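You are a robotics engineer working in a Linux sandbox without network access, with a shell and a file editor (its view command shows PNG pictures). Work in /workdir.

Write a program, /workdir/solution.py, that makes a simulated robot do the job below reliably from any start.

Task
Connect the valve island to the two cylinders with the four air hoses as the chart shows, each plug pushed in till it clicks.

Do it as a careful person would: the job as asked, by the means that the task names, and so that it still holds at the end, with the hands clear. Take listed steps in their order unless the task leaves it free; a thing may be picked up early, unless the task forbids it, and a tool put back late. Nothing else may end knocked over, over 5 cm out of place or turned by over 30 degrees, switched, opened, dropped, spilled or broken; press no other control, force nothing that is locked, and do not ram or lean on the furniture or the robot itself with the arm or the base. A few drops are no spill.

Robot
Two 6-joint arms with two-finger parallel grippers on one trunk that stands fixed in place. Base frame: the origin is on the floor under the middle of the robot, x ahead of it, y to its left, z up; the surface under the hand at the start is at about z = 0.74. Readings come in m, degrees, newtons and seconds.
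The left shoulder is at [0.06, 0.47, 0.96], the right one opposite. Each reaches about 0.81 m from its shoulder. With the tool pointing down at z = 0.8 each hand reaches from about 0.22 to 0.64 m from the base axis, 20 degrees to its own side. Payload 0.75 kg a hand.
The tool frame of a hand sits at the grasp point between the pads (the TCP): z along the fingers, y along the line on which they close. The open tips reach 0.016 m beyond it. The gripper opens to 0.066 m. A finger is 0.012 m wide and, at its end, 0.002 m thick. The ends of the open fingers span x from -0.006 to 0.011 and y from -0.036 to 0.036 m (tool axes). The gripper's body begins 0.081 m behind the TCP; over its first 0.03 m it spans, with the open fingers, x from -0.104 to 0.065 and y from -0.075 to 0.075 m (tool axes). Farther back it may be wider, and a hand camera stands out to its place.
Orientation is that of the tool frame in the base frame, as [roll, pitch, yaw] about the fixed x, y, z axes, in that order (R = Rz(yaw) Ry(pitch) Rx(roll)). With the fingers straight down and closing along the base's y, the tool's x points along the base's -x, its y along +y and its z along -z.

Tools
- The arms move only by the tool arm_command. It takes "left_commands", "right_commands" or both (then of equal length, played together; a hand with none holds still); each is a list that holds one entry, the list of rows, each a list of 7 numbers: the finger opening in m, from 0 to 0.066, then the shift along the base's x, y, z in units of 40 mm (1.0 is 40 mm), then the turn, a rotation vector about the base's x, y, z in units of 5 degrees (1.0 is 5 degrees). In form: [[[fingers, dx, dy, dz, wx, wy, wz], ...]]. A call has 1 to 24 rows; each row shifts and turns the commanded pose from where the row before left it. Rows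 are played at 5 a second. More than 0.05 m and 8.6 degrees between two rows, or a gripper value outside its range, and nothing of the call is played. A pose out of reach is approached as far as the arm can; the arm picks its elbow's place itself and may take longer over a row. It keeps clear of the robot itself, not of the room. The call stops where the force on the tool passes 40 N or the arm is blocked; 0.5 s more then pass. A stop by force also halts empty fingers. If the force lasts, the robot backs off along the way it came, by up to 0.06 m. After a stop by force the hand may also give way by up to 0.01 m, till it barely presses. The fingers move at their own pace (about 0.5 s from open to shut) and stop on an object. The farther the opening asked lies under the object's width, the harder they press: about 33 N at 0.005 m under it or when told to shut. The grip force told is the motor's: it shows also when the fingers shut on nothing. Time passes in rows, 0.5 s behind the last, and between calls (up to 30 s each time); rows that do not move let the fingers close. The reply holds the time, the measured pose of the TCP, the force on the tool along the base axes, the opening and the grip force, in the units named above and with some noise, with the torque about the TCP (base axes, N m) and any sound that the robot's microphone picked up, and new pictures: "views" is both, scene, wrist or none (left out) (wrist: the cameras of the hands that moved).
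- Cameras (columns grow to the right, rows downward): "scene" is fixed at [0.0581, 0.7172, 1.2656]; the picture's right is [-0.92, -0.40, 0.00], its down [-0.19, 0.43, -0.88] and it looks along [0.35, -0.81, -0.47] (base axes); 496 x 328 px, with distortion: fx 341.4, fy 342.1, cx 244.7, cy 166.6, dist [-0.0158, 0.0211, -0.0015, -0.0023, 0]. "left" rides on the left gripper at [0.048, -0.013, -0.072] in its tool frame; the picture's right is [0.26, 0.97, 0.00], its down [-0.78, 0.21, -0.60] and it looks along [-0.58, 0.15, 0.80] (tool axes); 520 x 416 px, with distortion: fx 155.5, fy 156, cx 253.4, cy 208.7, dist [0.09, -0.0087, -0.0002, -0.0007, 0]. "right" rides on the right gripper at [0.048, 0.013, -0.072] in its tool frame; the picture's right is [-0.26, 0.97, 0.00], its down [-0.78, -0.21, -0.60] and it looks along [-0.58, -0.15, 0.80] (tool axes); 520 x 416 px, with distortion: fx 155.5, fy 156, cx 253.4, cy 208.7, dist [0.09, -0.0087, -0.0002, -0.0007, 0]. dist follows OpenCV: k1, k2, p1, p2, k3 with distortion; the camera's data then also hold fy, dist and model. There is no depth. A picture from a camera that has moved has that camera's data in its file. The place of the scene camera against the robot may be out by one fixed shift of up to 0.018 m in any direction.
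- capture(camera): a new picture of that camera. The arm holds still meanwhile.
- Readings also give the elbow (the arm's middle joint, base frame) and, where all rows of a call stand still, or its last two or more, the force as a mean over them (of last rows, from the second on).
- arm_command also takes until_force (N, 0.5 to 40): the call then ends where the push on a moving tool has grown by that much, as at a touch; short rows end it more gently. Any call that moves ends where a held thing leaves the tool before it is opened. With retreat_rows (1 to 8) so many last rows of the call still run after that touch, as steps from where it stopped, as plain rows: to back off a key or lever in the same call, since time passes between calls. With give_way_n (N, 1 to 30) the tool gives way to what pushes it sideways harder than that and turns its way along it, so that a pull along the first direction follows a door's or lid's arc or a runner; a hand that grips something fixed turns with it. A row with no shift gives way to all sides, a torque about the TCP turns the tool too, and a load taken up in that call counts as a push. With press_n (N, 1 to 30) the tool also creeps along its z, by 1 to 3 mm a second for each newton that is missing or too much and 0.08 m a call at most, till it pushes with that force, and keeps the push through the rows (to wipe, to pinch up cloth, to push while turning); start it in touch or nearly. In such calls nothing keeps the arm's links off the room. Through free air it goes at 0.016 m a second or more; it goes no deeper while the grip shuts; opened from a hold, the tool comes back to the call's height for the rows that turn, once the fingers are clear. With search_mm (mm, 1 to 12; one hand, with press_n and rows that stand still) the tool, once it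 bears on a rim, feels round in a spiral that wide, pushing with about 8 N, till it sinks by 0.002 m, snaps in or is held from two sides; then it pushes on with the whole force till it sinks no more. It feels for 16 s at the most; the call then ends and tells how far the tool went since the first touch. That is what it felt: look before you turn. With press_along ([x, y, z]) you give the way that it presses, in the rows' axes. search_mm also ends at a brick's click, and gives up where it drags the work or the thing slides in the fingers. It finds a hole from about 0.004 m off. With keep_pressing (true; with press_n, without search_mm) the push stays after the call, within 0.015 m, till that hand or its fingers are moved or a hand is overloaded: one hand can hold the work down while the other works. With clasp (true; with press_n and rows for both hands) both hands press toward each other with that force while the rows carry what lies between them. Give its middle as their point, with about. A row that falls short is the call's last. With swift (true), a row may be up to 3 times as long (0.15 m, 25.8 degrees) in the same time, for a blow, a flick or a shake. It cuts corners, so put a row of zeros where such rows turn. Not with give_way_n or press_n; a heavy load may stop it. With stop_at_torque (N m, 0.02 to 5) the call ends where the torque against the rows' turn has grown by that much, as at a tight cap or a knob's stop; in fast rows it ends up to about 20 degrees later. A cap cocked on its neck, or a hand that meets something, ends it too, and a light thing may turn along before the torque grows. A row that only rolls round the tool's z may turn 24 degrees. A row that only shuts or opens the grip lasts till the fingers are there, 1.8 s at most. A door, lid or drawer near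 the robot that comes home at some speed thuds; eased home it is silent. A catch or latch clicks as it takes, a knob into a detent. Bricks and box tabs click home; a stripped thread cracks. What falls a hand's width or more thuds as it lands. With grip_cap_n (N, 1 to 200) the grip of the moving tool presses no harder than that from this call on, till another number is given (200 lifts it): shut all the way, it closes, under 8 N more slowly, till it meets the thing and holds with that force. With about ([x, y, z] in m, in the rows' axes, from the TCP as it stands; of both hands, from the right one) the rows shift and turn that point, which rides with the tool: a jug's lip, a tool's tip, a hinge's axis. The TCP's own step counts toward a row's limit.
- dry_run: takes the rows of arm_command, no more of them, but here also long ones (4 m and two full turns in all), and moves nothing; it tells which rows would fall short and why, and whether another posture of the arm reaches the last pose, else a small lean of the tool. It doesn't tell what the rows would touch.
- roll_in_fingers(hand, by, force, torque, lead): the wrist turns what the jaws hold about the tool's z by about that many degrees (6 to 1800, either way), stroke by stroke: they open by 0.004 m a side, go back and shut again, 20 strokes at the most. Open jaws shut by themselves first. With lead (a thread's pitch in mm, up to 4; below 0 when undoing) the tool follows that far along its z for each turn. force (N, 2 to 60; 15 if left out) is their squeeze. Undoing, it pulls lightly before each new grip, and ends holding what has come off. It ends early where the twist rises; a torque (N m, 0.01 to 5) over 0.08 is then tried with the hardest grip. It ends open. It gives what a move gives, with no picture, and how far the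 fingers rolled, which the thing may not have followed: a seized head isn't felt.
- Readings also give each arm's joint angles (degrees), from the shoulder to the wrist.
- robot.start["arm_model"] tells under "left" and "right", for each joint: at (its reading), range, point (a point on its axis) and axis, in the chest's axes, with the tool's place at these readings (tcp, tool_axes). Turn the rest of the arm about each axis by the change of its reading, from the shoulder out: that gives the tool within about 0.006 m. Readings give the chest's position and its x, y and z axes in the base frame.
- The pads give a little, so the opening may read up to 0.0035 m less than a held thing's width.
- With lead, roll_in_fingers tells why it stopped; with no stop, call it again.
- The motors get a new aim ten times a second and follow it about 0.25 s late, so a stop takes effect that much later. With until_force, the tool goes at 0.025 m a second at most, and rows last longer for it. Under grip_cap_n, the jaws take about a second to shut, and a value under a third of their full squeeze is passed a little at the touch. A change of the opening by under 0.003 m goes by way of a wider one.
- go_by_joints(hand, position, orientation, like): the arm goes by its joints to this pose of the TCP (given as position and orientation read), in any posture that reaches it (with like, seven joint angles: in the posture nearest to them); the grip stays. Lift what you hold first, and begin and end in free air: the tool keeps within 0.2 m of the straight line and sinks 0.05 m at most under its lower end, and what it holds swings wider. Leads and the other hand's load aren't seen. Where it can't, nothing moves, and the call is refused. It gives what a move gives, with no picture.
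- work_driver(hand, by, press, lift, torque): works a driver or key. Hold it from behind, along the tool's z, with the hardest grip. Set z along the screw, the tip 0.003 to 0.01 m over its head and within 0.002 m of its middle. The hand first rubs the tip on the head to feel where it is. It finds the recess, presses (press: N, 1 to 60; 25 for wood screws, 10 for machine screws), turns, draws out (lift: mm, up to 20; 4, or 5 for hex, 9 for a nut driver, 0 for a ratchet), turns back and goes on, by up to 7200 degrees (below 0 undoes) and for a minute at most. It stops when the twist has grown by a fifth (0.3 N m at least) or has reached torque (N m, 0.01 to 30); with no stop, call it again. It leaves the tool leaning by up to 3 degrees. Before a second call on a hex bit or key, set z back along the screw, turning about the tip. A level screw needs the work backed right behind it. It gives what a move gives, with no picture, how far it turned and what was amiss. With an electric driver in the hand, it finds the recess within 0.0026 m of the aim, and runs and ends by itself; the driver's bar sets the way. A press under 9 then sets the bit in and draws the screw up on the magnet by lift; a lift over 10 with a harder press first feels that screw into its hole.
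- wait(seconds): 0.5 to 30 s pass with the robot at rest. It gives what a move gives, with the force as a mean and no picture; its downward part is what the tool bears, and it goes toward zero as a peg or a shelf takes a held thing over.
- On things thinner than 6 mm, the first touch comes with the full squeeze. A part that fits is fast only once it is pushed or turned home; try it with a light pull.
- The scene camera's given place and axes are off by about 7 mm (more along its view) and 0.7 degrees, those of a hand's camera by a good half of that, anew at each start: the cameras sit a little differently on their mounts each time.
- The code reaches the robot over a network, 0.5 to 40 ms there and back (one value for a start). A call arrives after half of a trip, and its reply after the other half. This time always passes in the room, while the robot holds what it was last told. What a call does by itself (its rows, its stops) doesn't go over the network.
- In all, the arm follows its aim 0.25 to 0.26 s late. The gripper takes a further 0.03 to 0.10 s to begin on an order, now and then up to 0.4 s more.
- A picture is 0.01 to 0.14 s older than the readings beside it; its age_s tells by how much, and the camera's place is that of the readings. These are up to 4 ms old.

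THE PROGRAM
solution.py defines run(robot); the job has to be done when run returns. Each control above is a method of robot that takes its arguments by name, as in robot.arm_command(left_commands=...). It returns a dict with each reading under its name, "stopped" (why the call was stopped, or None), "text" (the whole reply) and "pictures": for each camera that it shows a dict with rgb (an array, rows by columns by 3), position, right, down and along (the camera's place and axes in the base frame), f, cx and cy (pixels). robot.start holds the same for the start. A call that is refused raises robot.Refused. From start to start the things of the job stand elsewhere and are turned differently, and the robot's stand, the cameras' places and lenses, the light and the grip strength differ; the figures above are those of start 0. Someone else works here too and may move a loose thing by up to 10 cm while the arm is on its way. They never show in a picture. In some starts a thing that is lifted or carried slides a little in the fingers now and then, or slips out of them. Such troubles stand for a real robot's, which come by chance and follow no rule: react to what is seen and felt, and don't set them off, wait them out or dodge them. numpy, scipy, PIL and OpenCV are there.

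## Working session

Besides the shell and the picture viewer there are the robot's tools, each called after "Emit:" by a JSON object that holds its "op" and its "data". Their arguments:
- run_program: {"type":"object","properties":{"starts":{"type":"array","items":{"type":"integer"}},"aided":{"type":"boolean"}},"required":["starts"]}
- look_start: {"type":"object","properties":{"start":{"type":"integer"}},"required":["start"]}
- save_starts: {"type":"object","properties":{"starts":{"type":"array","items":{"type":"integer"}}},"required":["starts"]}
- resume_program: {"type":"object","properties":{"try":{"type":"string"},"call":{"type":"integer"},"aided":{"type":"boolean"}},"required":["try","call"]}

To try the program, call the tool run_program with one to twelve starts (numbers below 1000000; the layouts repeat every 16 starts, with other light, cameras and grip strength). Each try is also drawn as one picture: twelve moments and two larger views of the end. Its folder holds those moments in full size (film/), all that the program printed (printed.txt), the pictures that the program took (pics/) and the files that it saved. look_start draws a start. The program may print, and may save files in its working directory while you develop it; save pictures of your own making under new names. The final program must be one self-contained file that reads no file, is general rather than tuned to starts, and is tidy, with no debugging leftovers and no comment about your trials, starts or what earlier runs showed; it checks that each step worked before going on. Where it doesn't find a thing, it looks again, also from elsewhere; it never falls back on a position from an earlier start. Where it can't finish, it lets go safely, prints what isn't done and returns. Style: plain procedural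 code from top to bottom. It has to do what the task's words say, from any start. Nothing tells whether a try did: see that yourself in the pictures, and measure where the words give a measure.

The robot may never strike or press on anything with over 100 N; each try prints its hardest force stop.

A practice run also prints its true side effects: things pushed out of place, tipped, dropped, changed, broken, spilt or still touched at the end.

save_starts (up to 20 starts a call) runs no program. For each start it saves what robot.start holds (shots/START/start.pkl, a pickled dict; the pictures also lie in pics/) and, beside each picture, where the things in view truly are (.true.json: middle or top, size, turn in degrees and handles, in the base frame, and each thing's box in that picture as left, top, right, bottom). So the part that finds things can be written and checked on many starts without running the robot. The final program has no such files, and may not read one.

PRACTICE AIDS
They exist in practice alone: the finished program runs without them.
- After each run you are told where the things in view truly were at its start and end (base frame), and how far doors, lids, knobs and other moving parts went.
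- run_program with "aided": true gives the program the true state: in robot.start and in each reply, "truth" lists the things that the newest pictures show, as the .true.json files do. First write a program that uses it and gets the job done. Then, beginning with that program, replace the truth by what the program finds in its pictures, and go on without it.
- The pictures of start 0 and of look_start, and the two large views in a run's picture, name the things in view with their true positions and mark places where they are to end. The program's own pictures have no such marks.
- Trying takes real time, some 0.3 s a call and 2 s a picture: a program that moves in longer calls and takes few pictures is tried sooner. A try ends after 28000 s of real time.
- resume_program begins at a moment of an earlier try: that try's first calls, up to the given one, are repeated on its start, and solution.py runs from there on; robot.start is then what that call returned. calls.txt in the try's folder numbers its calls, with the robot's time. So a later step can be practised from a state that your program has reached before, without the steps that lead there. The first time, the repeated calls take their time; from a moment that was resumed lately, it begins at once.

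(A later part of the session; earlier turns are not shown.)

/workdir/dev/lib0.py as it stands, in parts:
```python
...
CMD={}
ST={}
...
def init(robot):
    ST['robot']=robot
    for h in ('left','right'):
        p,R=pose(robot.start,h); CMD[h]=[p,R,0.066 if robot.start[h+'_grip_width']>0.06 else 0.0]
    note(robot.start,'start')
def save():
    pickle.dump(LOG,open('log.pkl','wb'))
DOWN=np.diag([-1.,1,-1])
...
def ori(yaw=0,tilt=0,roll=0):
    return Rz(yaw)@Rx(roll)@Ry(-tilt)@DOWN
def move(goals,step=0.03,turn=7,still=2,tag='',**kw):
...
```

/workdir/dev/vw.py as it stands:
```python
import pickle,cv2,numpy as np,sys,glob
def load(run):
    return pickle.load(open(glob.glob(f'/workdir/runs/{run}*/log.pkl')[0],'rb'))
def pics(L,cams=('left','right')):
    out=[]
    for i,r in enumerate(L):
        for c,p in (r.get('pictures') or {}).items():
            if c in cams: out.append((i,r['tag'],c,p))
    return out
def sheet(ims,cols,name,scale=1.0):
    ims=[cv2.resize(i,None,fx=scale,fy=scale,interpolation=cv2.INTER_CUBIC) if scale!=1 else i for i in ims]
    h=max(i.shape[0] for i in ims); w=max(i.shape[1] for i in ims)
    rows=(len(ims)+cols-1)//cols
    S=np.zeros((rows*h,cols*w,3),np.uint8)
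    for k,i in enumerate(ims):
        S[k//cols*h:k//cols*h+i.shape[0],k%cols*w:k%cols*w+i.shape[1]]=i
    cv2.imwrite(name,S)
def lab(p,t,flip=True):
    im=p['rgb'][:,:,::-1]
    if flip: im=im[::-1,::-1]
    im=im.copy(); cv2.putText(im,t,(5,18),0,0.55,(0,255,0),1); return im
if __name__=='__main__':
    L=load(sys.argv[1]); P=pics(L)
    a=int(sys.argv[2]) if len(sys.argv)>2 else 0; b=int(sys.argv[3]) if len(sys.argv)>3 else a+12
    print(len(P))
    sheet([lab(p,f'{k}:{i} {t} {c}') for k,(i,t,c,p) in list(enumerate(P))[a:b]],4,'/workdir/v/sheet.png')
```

View /workdir/v/sheet.png

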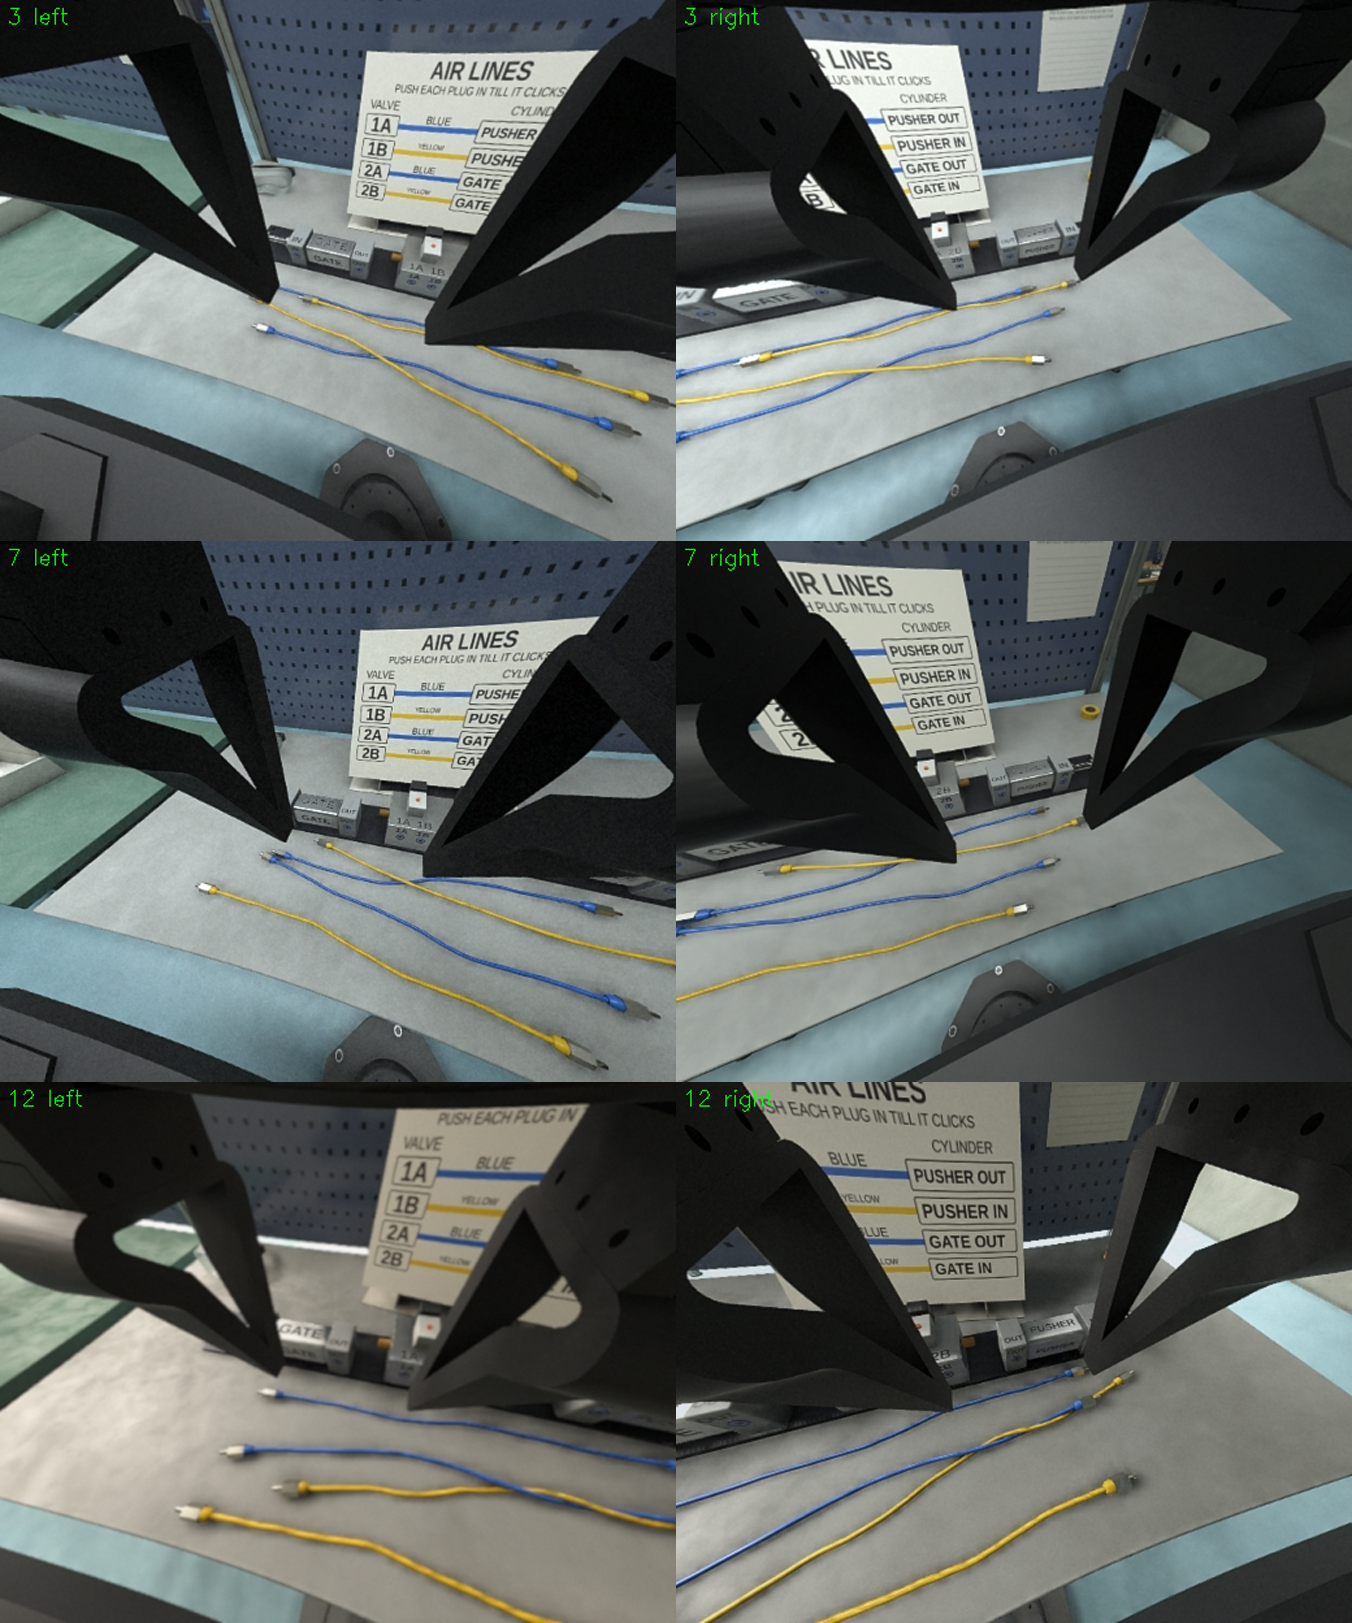

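```bash
cd /workdir; python3 dev/vw.py 003 0 16; cat dev/ba1.py | head -60; cat dev/fing.py | head -30
```

```text
22
import sys; sys.path.insert(0,'/workdir/dev')
from vw import *; from geo import *
from scipy.optimize import least_squares
L=load('003'); P=pics(L)
G=dict(a1=.024,a2=.06,c1=.17,c2=.29,zv=.045,zc=.045,xc=0.,wv=.09,hv=.08,dv=.08,wc=.018,hc=.075,dc=.06,zp=.006,xp=-.01,lp=.42,dp=.1)
def pts(g):
    D={'1A':(0,g['a2'],g['zv']),'1B':(0,g['a1'],g['zv']),'2A':(0,-g['a1'],g['zv']),'2B':(0,-g['a2'],g['zv']),
    'vbl':(0,g['wv'],g['zp']),'vbr':(0,-g['wv'],g['zp']),'vtr':(0,-g['wv'],g['hv']),'vtl':(0,g['wv'],g['hv']),'vkr':(g['dv'],-g['wv'],g['hv']),
    'pfl':(g['xp'],g['lp'],g['zp']),'pfl0':(g['xp'],g['lp'],0),'pkr':(g['dp'],-g['lp'],g['zp']),'pfr':(g['xp'],-g['lp'],g['zp'])}
    for n,y in (('GO',g['c1']),('GI',g['c2']),('PO',-g['c1']),('PI',-g['c2'])):
        D[n]=(g['xc'],y,g['zc'])
        for s,k in (('l',1),('r',-1)):
            D[n+'b'+s]=(g['xc'],y+k*g['wc'],g['zp']); D[n+'t'+s]=(g['xc'],y+k*g['wc'],g['hc']); D[n+'k'+s]=(g['dc'],y+k*g['wc'],g['hc'])
    return D
A={16:{'1A':(86.5,300.5),'1B':(145.5,279.5),'2A':(213,255),'2B':(261,238.5),'PO':(397.5,194.5),'vbl':(86,339.5),'vbr':(300.5,257.5),'vtr':(284,191),'vkr':(263,164),'PObl':(371,235.5),'PObr':(413,223)},
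11:{'2A':(54,278.5),'2B':(128,263),'PO':(283.5,231.5),'PI':(455,201.5),'vbr':(188.5,283),'PObl':(263.5,263.5),'PObr':(304,256.5),'POtl':(255.5,201),'POtr':(307,194),'POkl':(248,171),'POkr':(283,166),'PIbl':(414,236),'PIbr':(452,230)},
10:{'GI':(215.5,222.5),'GO':(457,286.5),'GIbl':(200,246.5),'GIbr':(239,257.5),'GObl':(386,303),'GObr':(451,324.5),'pfl':(82,223),'pfl0':(86.5,229),'GIkr':(263.5,159),'GItr':(238,190)},
5:{'PO':(200.5,172.5),'PI':(278,162.5),'2A':(95,183.5),'pkr':(318,124),'POkl':(178,129.5),'POkr':(202,128.5),'PIkl':(263,123.5),'PIkr':(283.5,122.5),'POtl':(182.5,163),'POtr':(207.5,161),'PObr':(214.5,178),'PIbl':(265,173),'PIbr':(282,170.5),
 'w1':(286,190,[0.417,-0.348,0.748])},
15:{'1B':(258.5,217),'2A':(331.5,256.5),'2B':(391.5,288.5)},
12:{'GO':(270.5,229),'1A':(478,279.5),'GI':(93,190)},
14:{'1B':(241,217),'2A':(307.5,253),'2B':(362.5,284),'vbr':(358,326),'vtr':(459,280)},
17:{'1A':(209.5,265.5),'1B':(253,243),'GO':(77,335),'vbl':(206,301)},
13:{'1A':(301,245),'1B':(362,268.5),'2A':(460,308),'vbl':(254,257),'vtl':(276,185)},
}
def pl(c,yaw,s): return [c[0]-s*np.sin(np.radians(yaw)),c[1]+s*np.cos(np.radians(yaw)),.748]
b1=(.417,-.348);b2=(.37,-.377);b3=(.418,.232);y1=(.384,.274)
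A[5].pop('w1'); A[5]['w1']=(296,188.5,pl(b1,180,.024)); A[5]['w2']=(293.5,209,pl(b2,171,-.024))
A[7]={'PO':(173.5,255),'PI':(309,229.5),'pfr':(404,232),'PObl':(169,274.5),'PIbl':(291,248.5),'PIbr':(319,243),'a':(357.5,279.5,pl(b1,180,.024)),'b':(317.5,287,pl(b1,180,-.024)),'c':(429,332,pl(b2,171,.024)),'d':(374,336.5,pl(b2,171,-.024))}
A[8]={'GI':(235,217.5),'GO':(384.5,255),'pfl':(141,215),'GIbl':(224,232),'GIbr':(251,238.5),'GObr':(385,275),'a':(290,295,pl(b3,0,.024)),'b':(340.5,312.5,pl(b3,0,-.024)),'c':(240,315,pl(y1,-14,.024)),'d':(287,352,pl(y1,-14,-.024))}
A[9]={'PO':(140,270.5),'PI':(335,230),'PObl':(136,303),'PObr':(186,290),'PIbl':(311,262.5),'PIbr':(348,255),'a':(424,310,pl(b1,180,.024)),'b':(361,320,pl(b1,180,-.024))}
A[12].update({'a':(144,296.5,pl(b3,0,.024)),'b':(208,312,pl(b3,0,-.024)),'GObl':(246,253),'GObr':(291,265),'GIbr':(134,226),'GOtl':(246,187),'GOtr':(309,195)})
keys=list(G); ids=list(A)
def unpack(x):
    g=dict(zip(keys,x[:len(keys)])); rig=x[len(keys):len(keys)+3]; d=x[len(keys)+3:].reshape(-1,6); return g,rig,d
def res(x):
    g,rig,d=unpack(x); D=pts(g); Rr=Rot.from_euler('z',rig[2]).as_matrix(); out=[]
    for k,dd in zip(ids,d):
        p=P[k][3]; R,t=camRT(p); Q=Rot.from_rotvec(dd[3:]).as_matrix(); tcp=np.array(L[P[k][0]][P[k][2]+'_position']); R=Q@R; t=Q@(t-tcp)+tcp+dd[:3]
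        for n,v in A[k].items():
            X=np.array(v[2]) if len(v)>2 else Rr@np.array(D[n])+[rig[0],rig[1],.74]
            out+=list(proj(p,X,R,t)-[519-v[0],415-v[1]])
        out+=list(dd[:3]/.004)+list(dd[3:]/.06)
    return np.array(out)
x0=np.r_[[G[k] for k in keys],.5,0,-.1,np.zeros(6*len(ids))]
s=least_squares(res,x0,loss='soft_l1',x_scale=.01)
g,rig,d=unpack(s.x)
print({k:round(float(v)*1000,1) for k,v in g.items()},rig[:2],np.degrees(rig[2]),np.sqrt(np.mean(s.fun**2)))
for k,dd in zip(ids,d): print(k,P[k][2],np.round(dd[:3]*1000,1),np.round(np.degrees(dd[3:]),1))
pickle.dump((g,rig,dict(zip(ids,d))),open('/workdir/dev/ba0.pkl','wb'))
import sys; sys.path.insert(0,'/workdir/dev')
from vw import *; from geo import *
L=load('003'); P=pics(L)
ims=[]
for k,yy in ((21,.033),(21,-.033),(20,-.033),(20,.033)):
    i,t,h,p=P[k]; r=L[i]
    Rt=Rot.from_euler('xyz',r[h+'_orientation'],degrees=True).as_matrix(); pt=np.array(r[h+'_position'])
    R,t=camRT(p); Rc=Rt.T@R; tc=Rt.T@(t-pt); print(np.round(Rc,4),np.round(tc,4))
    s=7
    xs=np.arange(-60*s,40*s)/s/1000; zs=np.arange(-85*s,30*s)/s/1000
    X,Z=np.meshgrid(xs,zs)
    uv=proj(p,np.stack([X,X*0+yy,Z],-1),Rc,tc).astype(np.float32)
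    im=cv2.remap(p['rgb'][:,:,::-1].copy(),uv[...,0],uv[...,1],cv2.INTER_CUBIC)
    im=(255*(im/255.)**.45).astype(np.uint8)
    for x in range(-60,40,10):
        cv2.putText(im,str(x),((x+60)*s,12),0,.4,(0,255,0))
        for z in range(-80,30,10): cv2.circle(im,((x+60)*s,(z+85)*s),2,(0,255,0),-1); cv2.putText(im,str(z),(0,(z+85)*s),0,.4,(0,255,0))
    ims.append(im)
sheet(ims,2,'/workdir/v/a.png',0.8)
```

View /workdir/v/sheet.png

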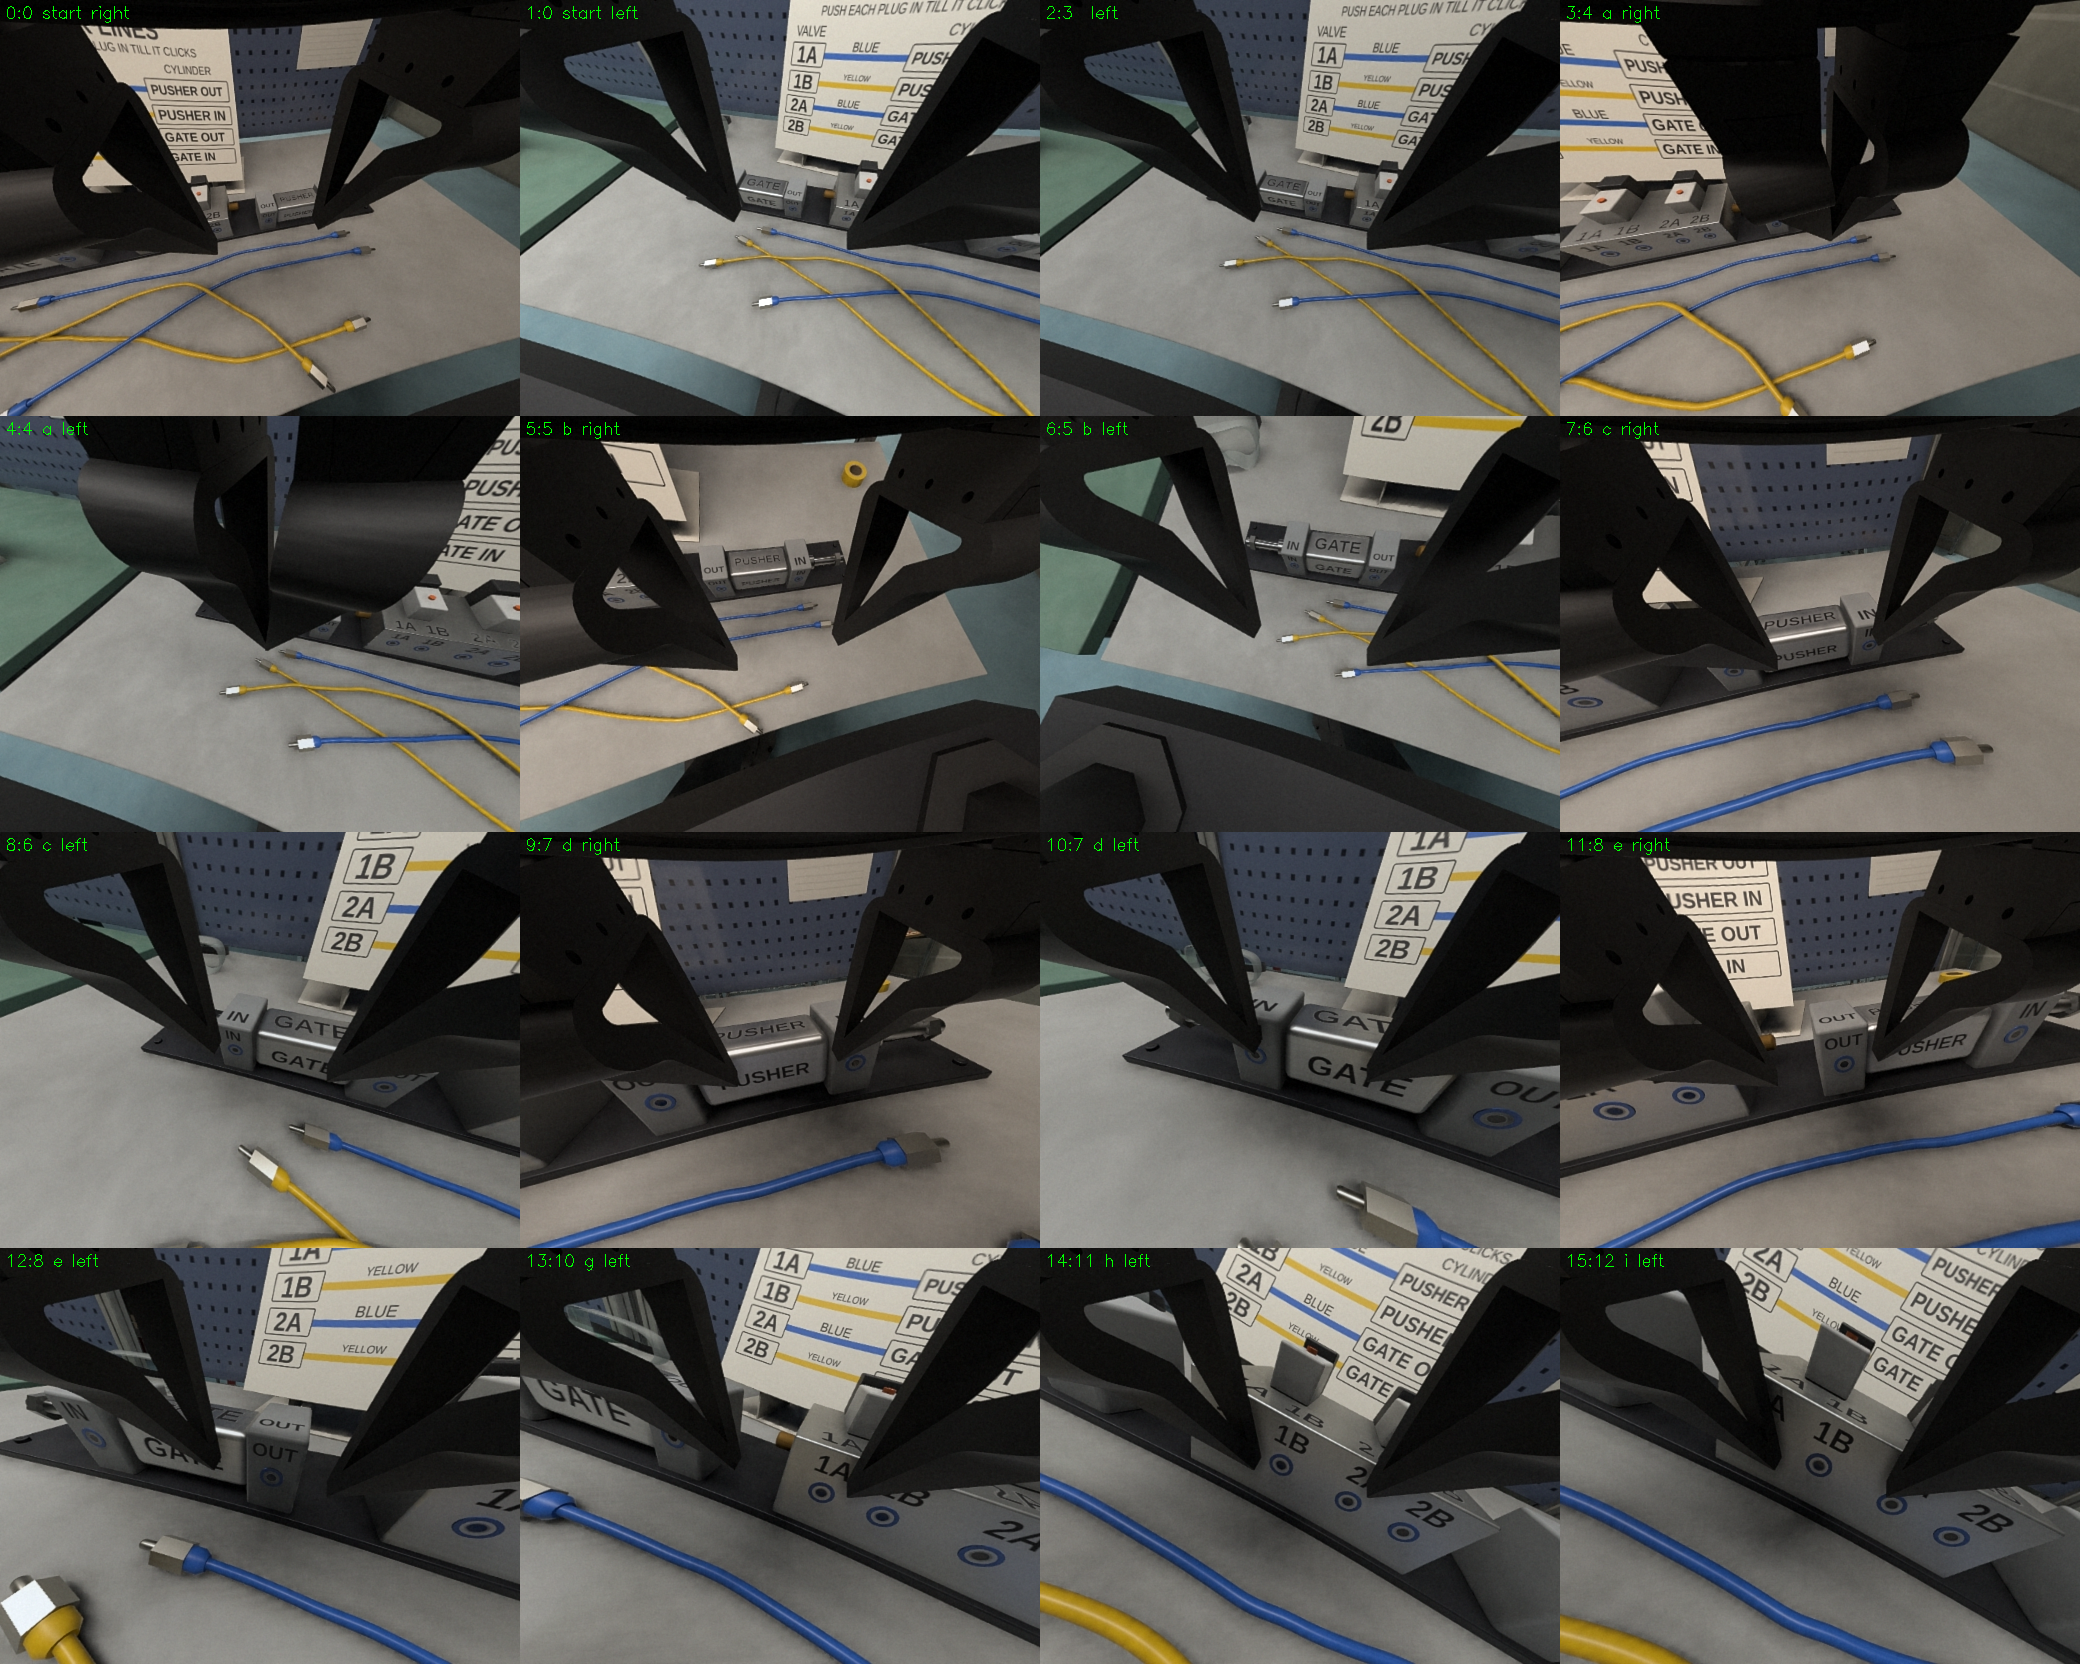

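```bash
cd /workdir; cat > dev/e9.py <<'E'
def run(robot):
    init(robot); ST['quiet']=1
    try:
        for h in CMD: CMD[h][1]=DOWN.copy()
        for tag,x,y,z,tilt in (('rig1',0.33,0.17,0.93,30),('rig2',0.37,0.30,0.90,30),('hose1',0.46,0.29,0.95,0),('hose2',0.34,0.29,0.95,0)):
            move({'left':([x,y,z],ori(0,tilt),0.066),'right':([x,-y,z],ori(0,tilt),0.066)},tag=tag,views='wrist')
    finally:
        save()
E
cat dev/lib0.py dev/e9.py > solution.py
```

```text
(no output)
```

Emit:
{"op": "run_program", "data": {"starts": [0,1,2,3,4,5,6,7], "aided": true}}

```text
start 0: the program ran to its end; ended at 8 s after 4 calls; force stops 0; side effects: none; picture: runs/014_start0/film.png
truly, at the start (base frame, m): blue hose middle [0.417, -0.058, 0.744]; hose plug middle [0.418, 0.232, 0.748], turned 0.0 degrees; hose plug middle [0.417, -0.348, 0.748], turned 180.0 degrees; yellow hose middle [0.346, 0.045, 0.748]; hose plug middle [0.324, 0.318, 0.748], turned 20.0 degrees; hose plug middle [0.222, -0.194, 0.748], turned 133.0 degrees; blue hose middle [0.355, -0.09, 0.746]; hose plug middle [0.286, 0.19, 0.748], turned 21.0 degrees; hose plug middle [0.37, -0.377, 0.748], turned 171.0 degrees; yellow hose middle [0.301, -0.003, 0.744]; hose plug middle [0.384, 0.274, 0.748], turned -14.0 degrees; hose plug middle [0.26, -0.285, 0.748], turned -177.0 degrees; air line chart middle [0.726, 0.056, 0.898], turned -97.0 degrees
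truly, at the end (base frame, m): blue hose middle [0.417, -0.058, 0.744]; hose plug middle [0.418, 0.232, 0.748], turned 0.0 degrees; hose plug middle [0.417, -0.348, 0.748], turned 180.0 degrees; yellow hose middle [0.346, 0.045, 0.748]; hose plug middle [0.324, 0.318, 0.748], turned 20.0 degrees; hose plug middle [0.222, -0.194, 0.748], turned 133.0 degrees; blue hose middle [0.355, -0.09, 0.746]; hose plug middle [0.286, 0.19, 0.748], turned 21.0 degrees; hose plug middle [0.37, -0.377, 0.748], turned 171.0 degrees; yellow hose middle [0.301, -0.003, 0.744]; hose plug middle [0.384, 0.274, 0.748], turned -14.0 degrees; hose plug middle [0.26, -0.285, 0.748], turned -177.0 degrees

start 1: the program ran to its end; ended at 8 s after 4 calls; force stops 0; side effects: none; picture: runs/014_start1/film.png
truly, at the start (base frame, m): blue hose middle [0.411, -0.099, 0.744]; hose plug middle [0.41, 0.19, 0.748], turned -5.0 degrees; hose plug middle [0.432, -0.388, 0.748], turned -175.0 degrees; yellow hose middle [0.374, 0.083, 0.744]; hose plug middle [0.394, 0.372, 0.748], turned -5.0 degrees; hose plug middle [0.357, -0.206, 0.748], turned 176.0 degrees; blue hose middle [0.311, 0.024, 0.744]; hose plug middle [0.302, 0.313, 0.748], turned 2.0 degrees; hose plug middle [0.32, -0.266, 0.748], turned -178.0 degrees; yellow hose middle [0.258, 0.041, 0.744]; hose plug middle [0.238, 0.33, 0.748], turned 4.0 degrees; hose plug middle [0.277, -0.249, 0.748], turned -176.0 degrees; air line chart middle [0.732, -0.072, 0.898], turned -91.0 degrees
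truly, at the end (base frame, m): blue hose middle [0.411, -0.099, 0.744]; hose plug middle [0.41, 0.19, 0.748], turned -5.0 degrees; hose plug middle [0.432, -0.388, 0.748], turned -175.0 degrees; yellow hose middle [0.374, 0.083, 0.744]; hose plug middle [0.394, 0.372, 0.748], turned -5.0 degrees; hose plug middle [0.357, -0.206, 0.748], turned 176.0 degrees; blue hose middle [0.311, 0.024, 0.744]; hose plug middle [0.302, 0.313, 0.748], turned 2.0 degrees; hose plug middle [0.32, -0.266, 0.748], turned -178.0 degrees; yellow hose middle [0.258, 0.041, 0.744]; hose plug middle [0.238, 0.33, 0.748], turned 4.0 degrees; hose plug middle [0.277, -0.249, 0.748], turned -176.0 degrees; air line chart middle [0.732, -0.072, 0.898], turned -91.0 degrees

start 2: the program ran to its end; ended at 8 s after 4 calls; force stops 0; side effects: none; picture: runs/014_start2/film.png
truly, at the start (base frame, m): blue hose middle [0.46, 0.085, 0.745]; hose plug middle [0.422, 0.371, 0.748], turned 18.0 degrees; hose plug middle [0.469, -0.205, 0.748], turned -179.0 degrees; yellow hose middle [0.444, 0.191, 0.744]; hose plug middle [0.476, 0.479, 0.748], turned -3.0 degrees; hose plug middle [0.41, -0.097, 0.748], turned 174.0 degrees; blue hose middle [0.362, 0.072, 0.744]; hose plug middle [0.36, 0.362, 0.748], turned 1.0 degrees; hose plug middle [0.365, -0.218, 0.748], turned -179.0 degrees; yellow hose middle [0.311, -0.021, 0.744]; hose plug middle [0.331, 0.268, 0.748], turned -4.0 degrees; hose plug middle [0.291, -0.31, 0.748], turned 176.0 degrees
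truly, at the end (base frame, m): blue hose middle [0.46, 0.085, 0.745]; hose plug middle [0.422, 0.371, 0.748], turned 18.0 degrees; hose plug middle [0.469, -0.205, 0.748], turned -179.0 degrees; yellow hose middle [0.444, 0.191, 0.744]; hose plug middle [0.476, 0.479, 0.748], turned -3.0 degrees; hose plug middle [0.41, -0.097, 0.748], turned 174.0 degrees; blue hose middle [0.362, 0.072, 0.744]; hose plug middle [0.36, 0.362, 0.748], turned 1.0 degrees; hose plug middle [0.365, -0.218, 0.748], turned -179.0 degrees; yellow hose middle [0.311, -0.021, 0.744]; hose plug middle [0.331, 0.268, 0.748], turned -4.0 degrees; hose plug middle [0.291, -0.31, 0.748], turned 176.0 degrees

start 3: the program ran to its end; ended at 8 s after 4 calls; force stops 0; side effects: none; picture: runs/014_start3/film.png
truly, at the start (base frame, m): blue hose middle [0.443, 0.142, 0.744]; hose plug middle [0.441, 0.432, 0.748], turned 1.0 degrees; hose plug middle [0.443, -0.149, 0.748], turned -180.0 degrees; yellow hose middle [0.431, 0.035, 0.744]; hose plug middle [0.433, 0.325, 0.748], turned 0.0 degrees; hose plug middle [0.432, -0.255, 0.748], turned -180.0 degrees; blue hose middle [0.36, 0.097, 0.744]; hose plug middle [0.348, 0.386, 0.748], turned 0.0 degrees; hose plug middle [0.375, -0.193, 0.748], turned -177.0 degrees; yellow hose middle [0.357, 0.153, 0.746]; hose plug middle [0.405, 0.439, 0.748], turned -10.0 degrees; hose plug middle [0.295, -0.13, 0.748], turned 163.0 degrees
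truly, at the end (base frame, m): blue hose middle [0.443, 0.142, 0.744]; hose plug middle [0.441, 0.432, 0.748], turned 1.0 degrees; hose plug middle [0.443, -0.149, 0.748], turned -180.0 degrees; yellow hose middle [0.431, 0.035, 0.744]; hose plug middle [0.433, 0.325, 0.748], turned 0.0 degrees; hose plug middle [0.432, -0.255, 0.748], turned -180.0 degrees; blue hose middle [0.36, 0.097, 0.744]; hose plug middle [0.348, 0.386, 0.748], turned 0.0 degrees; hose plug middle [0.375, -0.193, 0.748], turned -177.0 degrees; yellow hose middle [0.357, 0.153, 0.746]; hose plug middle [0.405, 0.439, 0.748], turned -10.0 degrees; hose plug middle [0.295, -0.13, 0.748], turned 163.0 degrees

start 4: the program ran to its end; ended at 8 s after 4 calls; force stops 0; side effects: none; picture: runs/014_start4/film.png
truly, at the start (base frame, m): blue hose middle [0.424, 0.092, 0.744]; hose plug middle [0.426, 0.382, 0.748], turned 0.0 degrees; hose plug middle [0.422, -0.198, 0.748], turned 180.0 degrees; yellow hose middle [0.321, 0.075, 0.745]; hose plug middle [0.337, 0.362, 0.748], turned -1.0 degrees; hose plug middle [0.237, -0.194, 0.748], turned 147.0 degrees; blue hose middle [0.392, -0.043, 0.744]; hose plug middle [0.374, 0.246, 0.748], turned 3.0 degrees; hose plug middle [0.409, -0.333, 0.748], turned -177.0 degrees; yellow hose middle [0.319, -0.023, 0.744]; hose plug middle [0.281, 0.265, 0.748], turned 7.0 degrees; hose plug middle [0.367, -0.309, 0.748], turned -172.0 degrees
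truly, at the end (base frame, m): blue hose middle [0.424, 0.092, 0.744]; hose plug middle [0.426, 0.382, 0.748], turned 0.0 degrees; hose plug middle [0.422, -0.198, 0.748], turned 180.0 degrees; yellow hose middle [0.321, 0.075, 0.745]; hose plug middle [0.337, 0.362, 0.748], turned -1.0 degrees; hose plug middle [0.237, -0.194, 0.748], turned 147.0 degrees; blue hose middle [0.392, -0.043, 0.744]; hose plug middle [0.374, 0.246, 0.748], turned 3.0 degrees; hose plug middle [0.409, -0.333, 0.748], turned -177.0 degrees; yellow hose middle [0.319, -0.023, 0.744]; hose plug middle [0.281, 0.265, 0.748], turned 7.0 degrees; hose plug middle [0.367, -0.309, 0.748], turned -172.0 degrees; air line chart middle [0.727, -0.099, 0.898], turned -79.0 degrees

start 5: the program ran to its end; ended at 8 s after 4 calls; force stops 0; side effects: none; picture: runs/014_start5/film.png
truly, at the start (base frame, m): blue hose middle [0.442, -0.026, 0.745]; hose plug middle [0.447, 0.263, 0.748], turned -6.0 degrees; hose plug middle [0.451, -0.316, 0.748], turned 180.0 degrees; yellow hose middle [0.458, 0.052, 0.744]; hose plug middle [0.472, 0.337, 0.748], turned 9.0 degrees; hose plug middle [0.371, -0.221, 0.748], turned 156.0 degrees; blue hose middle [0.351, 0.04, 0.744]; hose plug middle [0.352, 0.33, 0.748], turned 0.0 degrees; hose plug middle [0.349, -0.25, 0.748], turned 179.0 degrees; yellow hose middle [0.315, 0.118, 0.744]; hose plug middle [0.3, 0.407, 0.748], turned 3.0 degrees; hose plug middle [0.33, -0.172, 0.748], turned -177.0 degrees
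truly, at the end (base frame, m): blue hose middle [0.442, -0.026, 0.745]; hose plug middle [0.447, 0.263, 0.748], turned -6.0 degrees; hose plug middle [0.451, -0.316, 0.748], turned 180.0 degrees; yellow hose middle [0.458, 0.052, 0.744]; hose plug middle [0.472, 0.337, 0.748], turned 9.0 degrees; hose plug middle [0.371, -0.221, 0.748], turned 156.0 degrees; blue hose middle [0.351, 0.04, 0.744]; hose plug middle [0.352, 0.33, 0.748], turned 0.0 degrees; hose plug middle [0.349, -0.25, 0.748], turned 179.0 degrees; yellow hose middle [0.315, 0.118, 0.744]; hose plug middle [0.3, 0.407, 0.748], turned 3.0 degrees; hose plug middle [0.33, -0.172, 0.748], turned -177.0 degrees

start 6: the program ran to its end; ended at 8 s after 4 calls; force stops 0; side effects: none; picture: runs/014_start6/film.png
truly, at the start (base frame, m): blue hose middle [0.429, -0.027, 0.744]; hose plug middle [0.428, 0.263, 0.748], turned 0.0 degrees; hose plug middle [0.431, -0.317, 0.748], turned -180.0 degrees; yellow hose middle [0.354, 0.076, 0.744]; hose plug middle [0.367, 0.365, 0.748], turned -2.0 degrees; hose plug middle [0.342, -0.214, 0.748], turned 177.0 degrees; blue hose middle [0.321, -0.08, 0.744]; hose plug middle [0.314, 0.21, 0.748], turned 1.0 degrees; hose plug middle [0.328, -0.37, 0.748], turned -179.0 degrees; yellow hose middle [0.24, 0.099, 0.744]; hose plug middle [0.244, 0.389, 0.748], turned -1.0 degrees; hose plug middle [0.237, -0.191, 0.748], turned 179.0 degrees
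truly, at the end (base frame, m): blue hose middle [0.429, -0.027, 0.744]; hose plug middle [0.428, 0.263, 0.748], turned 0.0 degrees; hose plug middle [0.431, -0.317, 0.748], turned -180.0 degrees; yellow hose middle [0.354, 0.076, 0.744]; hose plug middle [0.367, 0.365, 0.748], turned -2.0 degrees; hose plug middle [0.342, -0.214, 0.748], turned 177.0 degrees; blue hose middle [0.321, -0.08, 0.744]; hose plug middle [0.314, 0.21, 0.748], turned 1.0 degrees; hose plug middle [0.328, -0.37, 0.748], turned -179.0 degrees; yellow hose middle [0.24, 0.099, 0.744]; hose plug middle [0.244, 0.389, 0.748], turned -1.0 degrees; hose plug middle [0.237, -0.191, 0.748], turned 179.0 degrees; air line chart middle [0.726, 0.107, 0.898], turned -91.0 degrees

start 7: the program ran to its end; ended at 8 s after 4 calls; force stops 0; side effects: none; picture: runs/014_start7/film.png
truly, at the start (base frame, m): blue hose middle [0.451, 0.077, 0.744]; hose plug middle [0.44, 0.364, 0.748], turned -7.0 degrees; hose plug middle [0.476, -0.21, 0.748], turned 179.0 degrees; yellow hose middle [0.435, -0.002, 0.746]; hose plug middle [0.486, 0.283, 0.748], turned -9.0 degrees; hose plug middle [0.423, -0.291, 0.748], turned 179.0 degrees; blue hose middle [0.374, 0.104, 0.744]; hose plug middle [0.427, 0.389, 0.748], turned -13.0 degrees; hose plug middle [0.352, -0.184, 0.748], turned 180.0 degrees; yellow hose middle [0.317, 0.183, 0.744]; hose plug middle [0.342, 0.472, 0.748], turned -3.0 degrees; hose plug middle [0.288, -0.106, 0.748], turned 175.0 degrees
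truly, at the end (base frame, m): blue hose middle [0.451, 0.077, 0.744]; hose plug middle [0.44, 0.364, 0.748], turned -7.0 degrees; hose plug middle [0.476, -0.21, 0.748], turned 179.0 degrees; yellow hose middle [0.435, -0.002, 0.746]; hose plug middle [0.486, 0.283, 0.748], turned -9.0 degrees; hose plug middle [0.423, -0.291, 0.748], turned 179.0 degrees; blue hose middle [0.374, 0.104, 0.744]; hose plug middle [0.427, 0.389, 0.748], turned -13.0 degrees; hose plug middle [0.352, -0.184, 0.748], turned 180.0 degrees; yellow hose middle [0.317, 0.183, 0.744]; hose plug middle [0.342, 0.472, 0.748], turned -3.0 degrees; hose plug middle [0.288, -0.106, 0.748], turned 175.0 degrees
```

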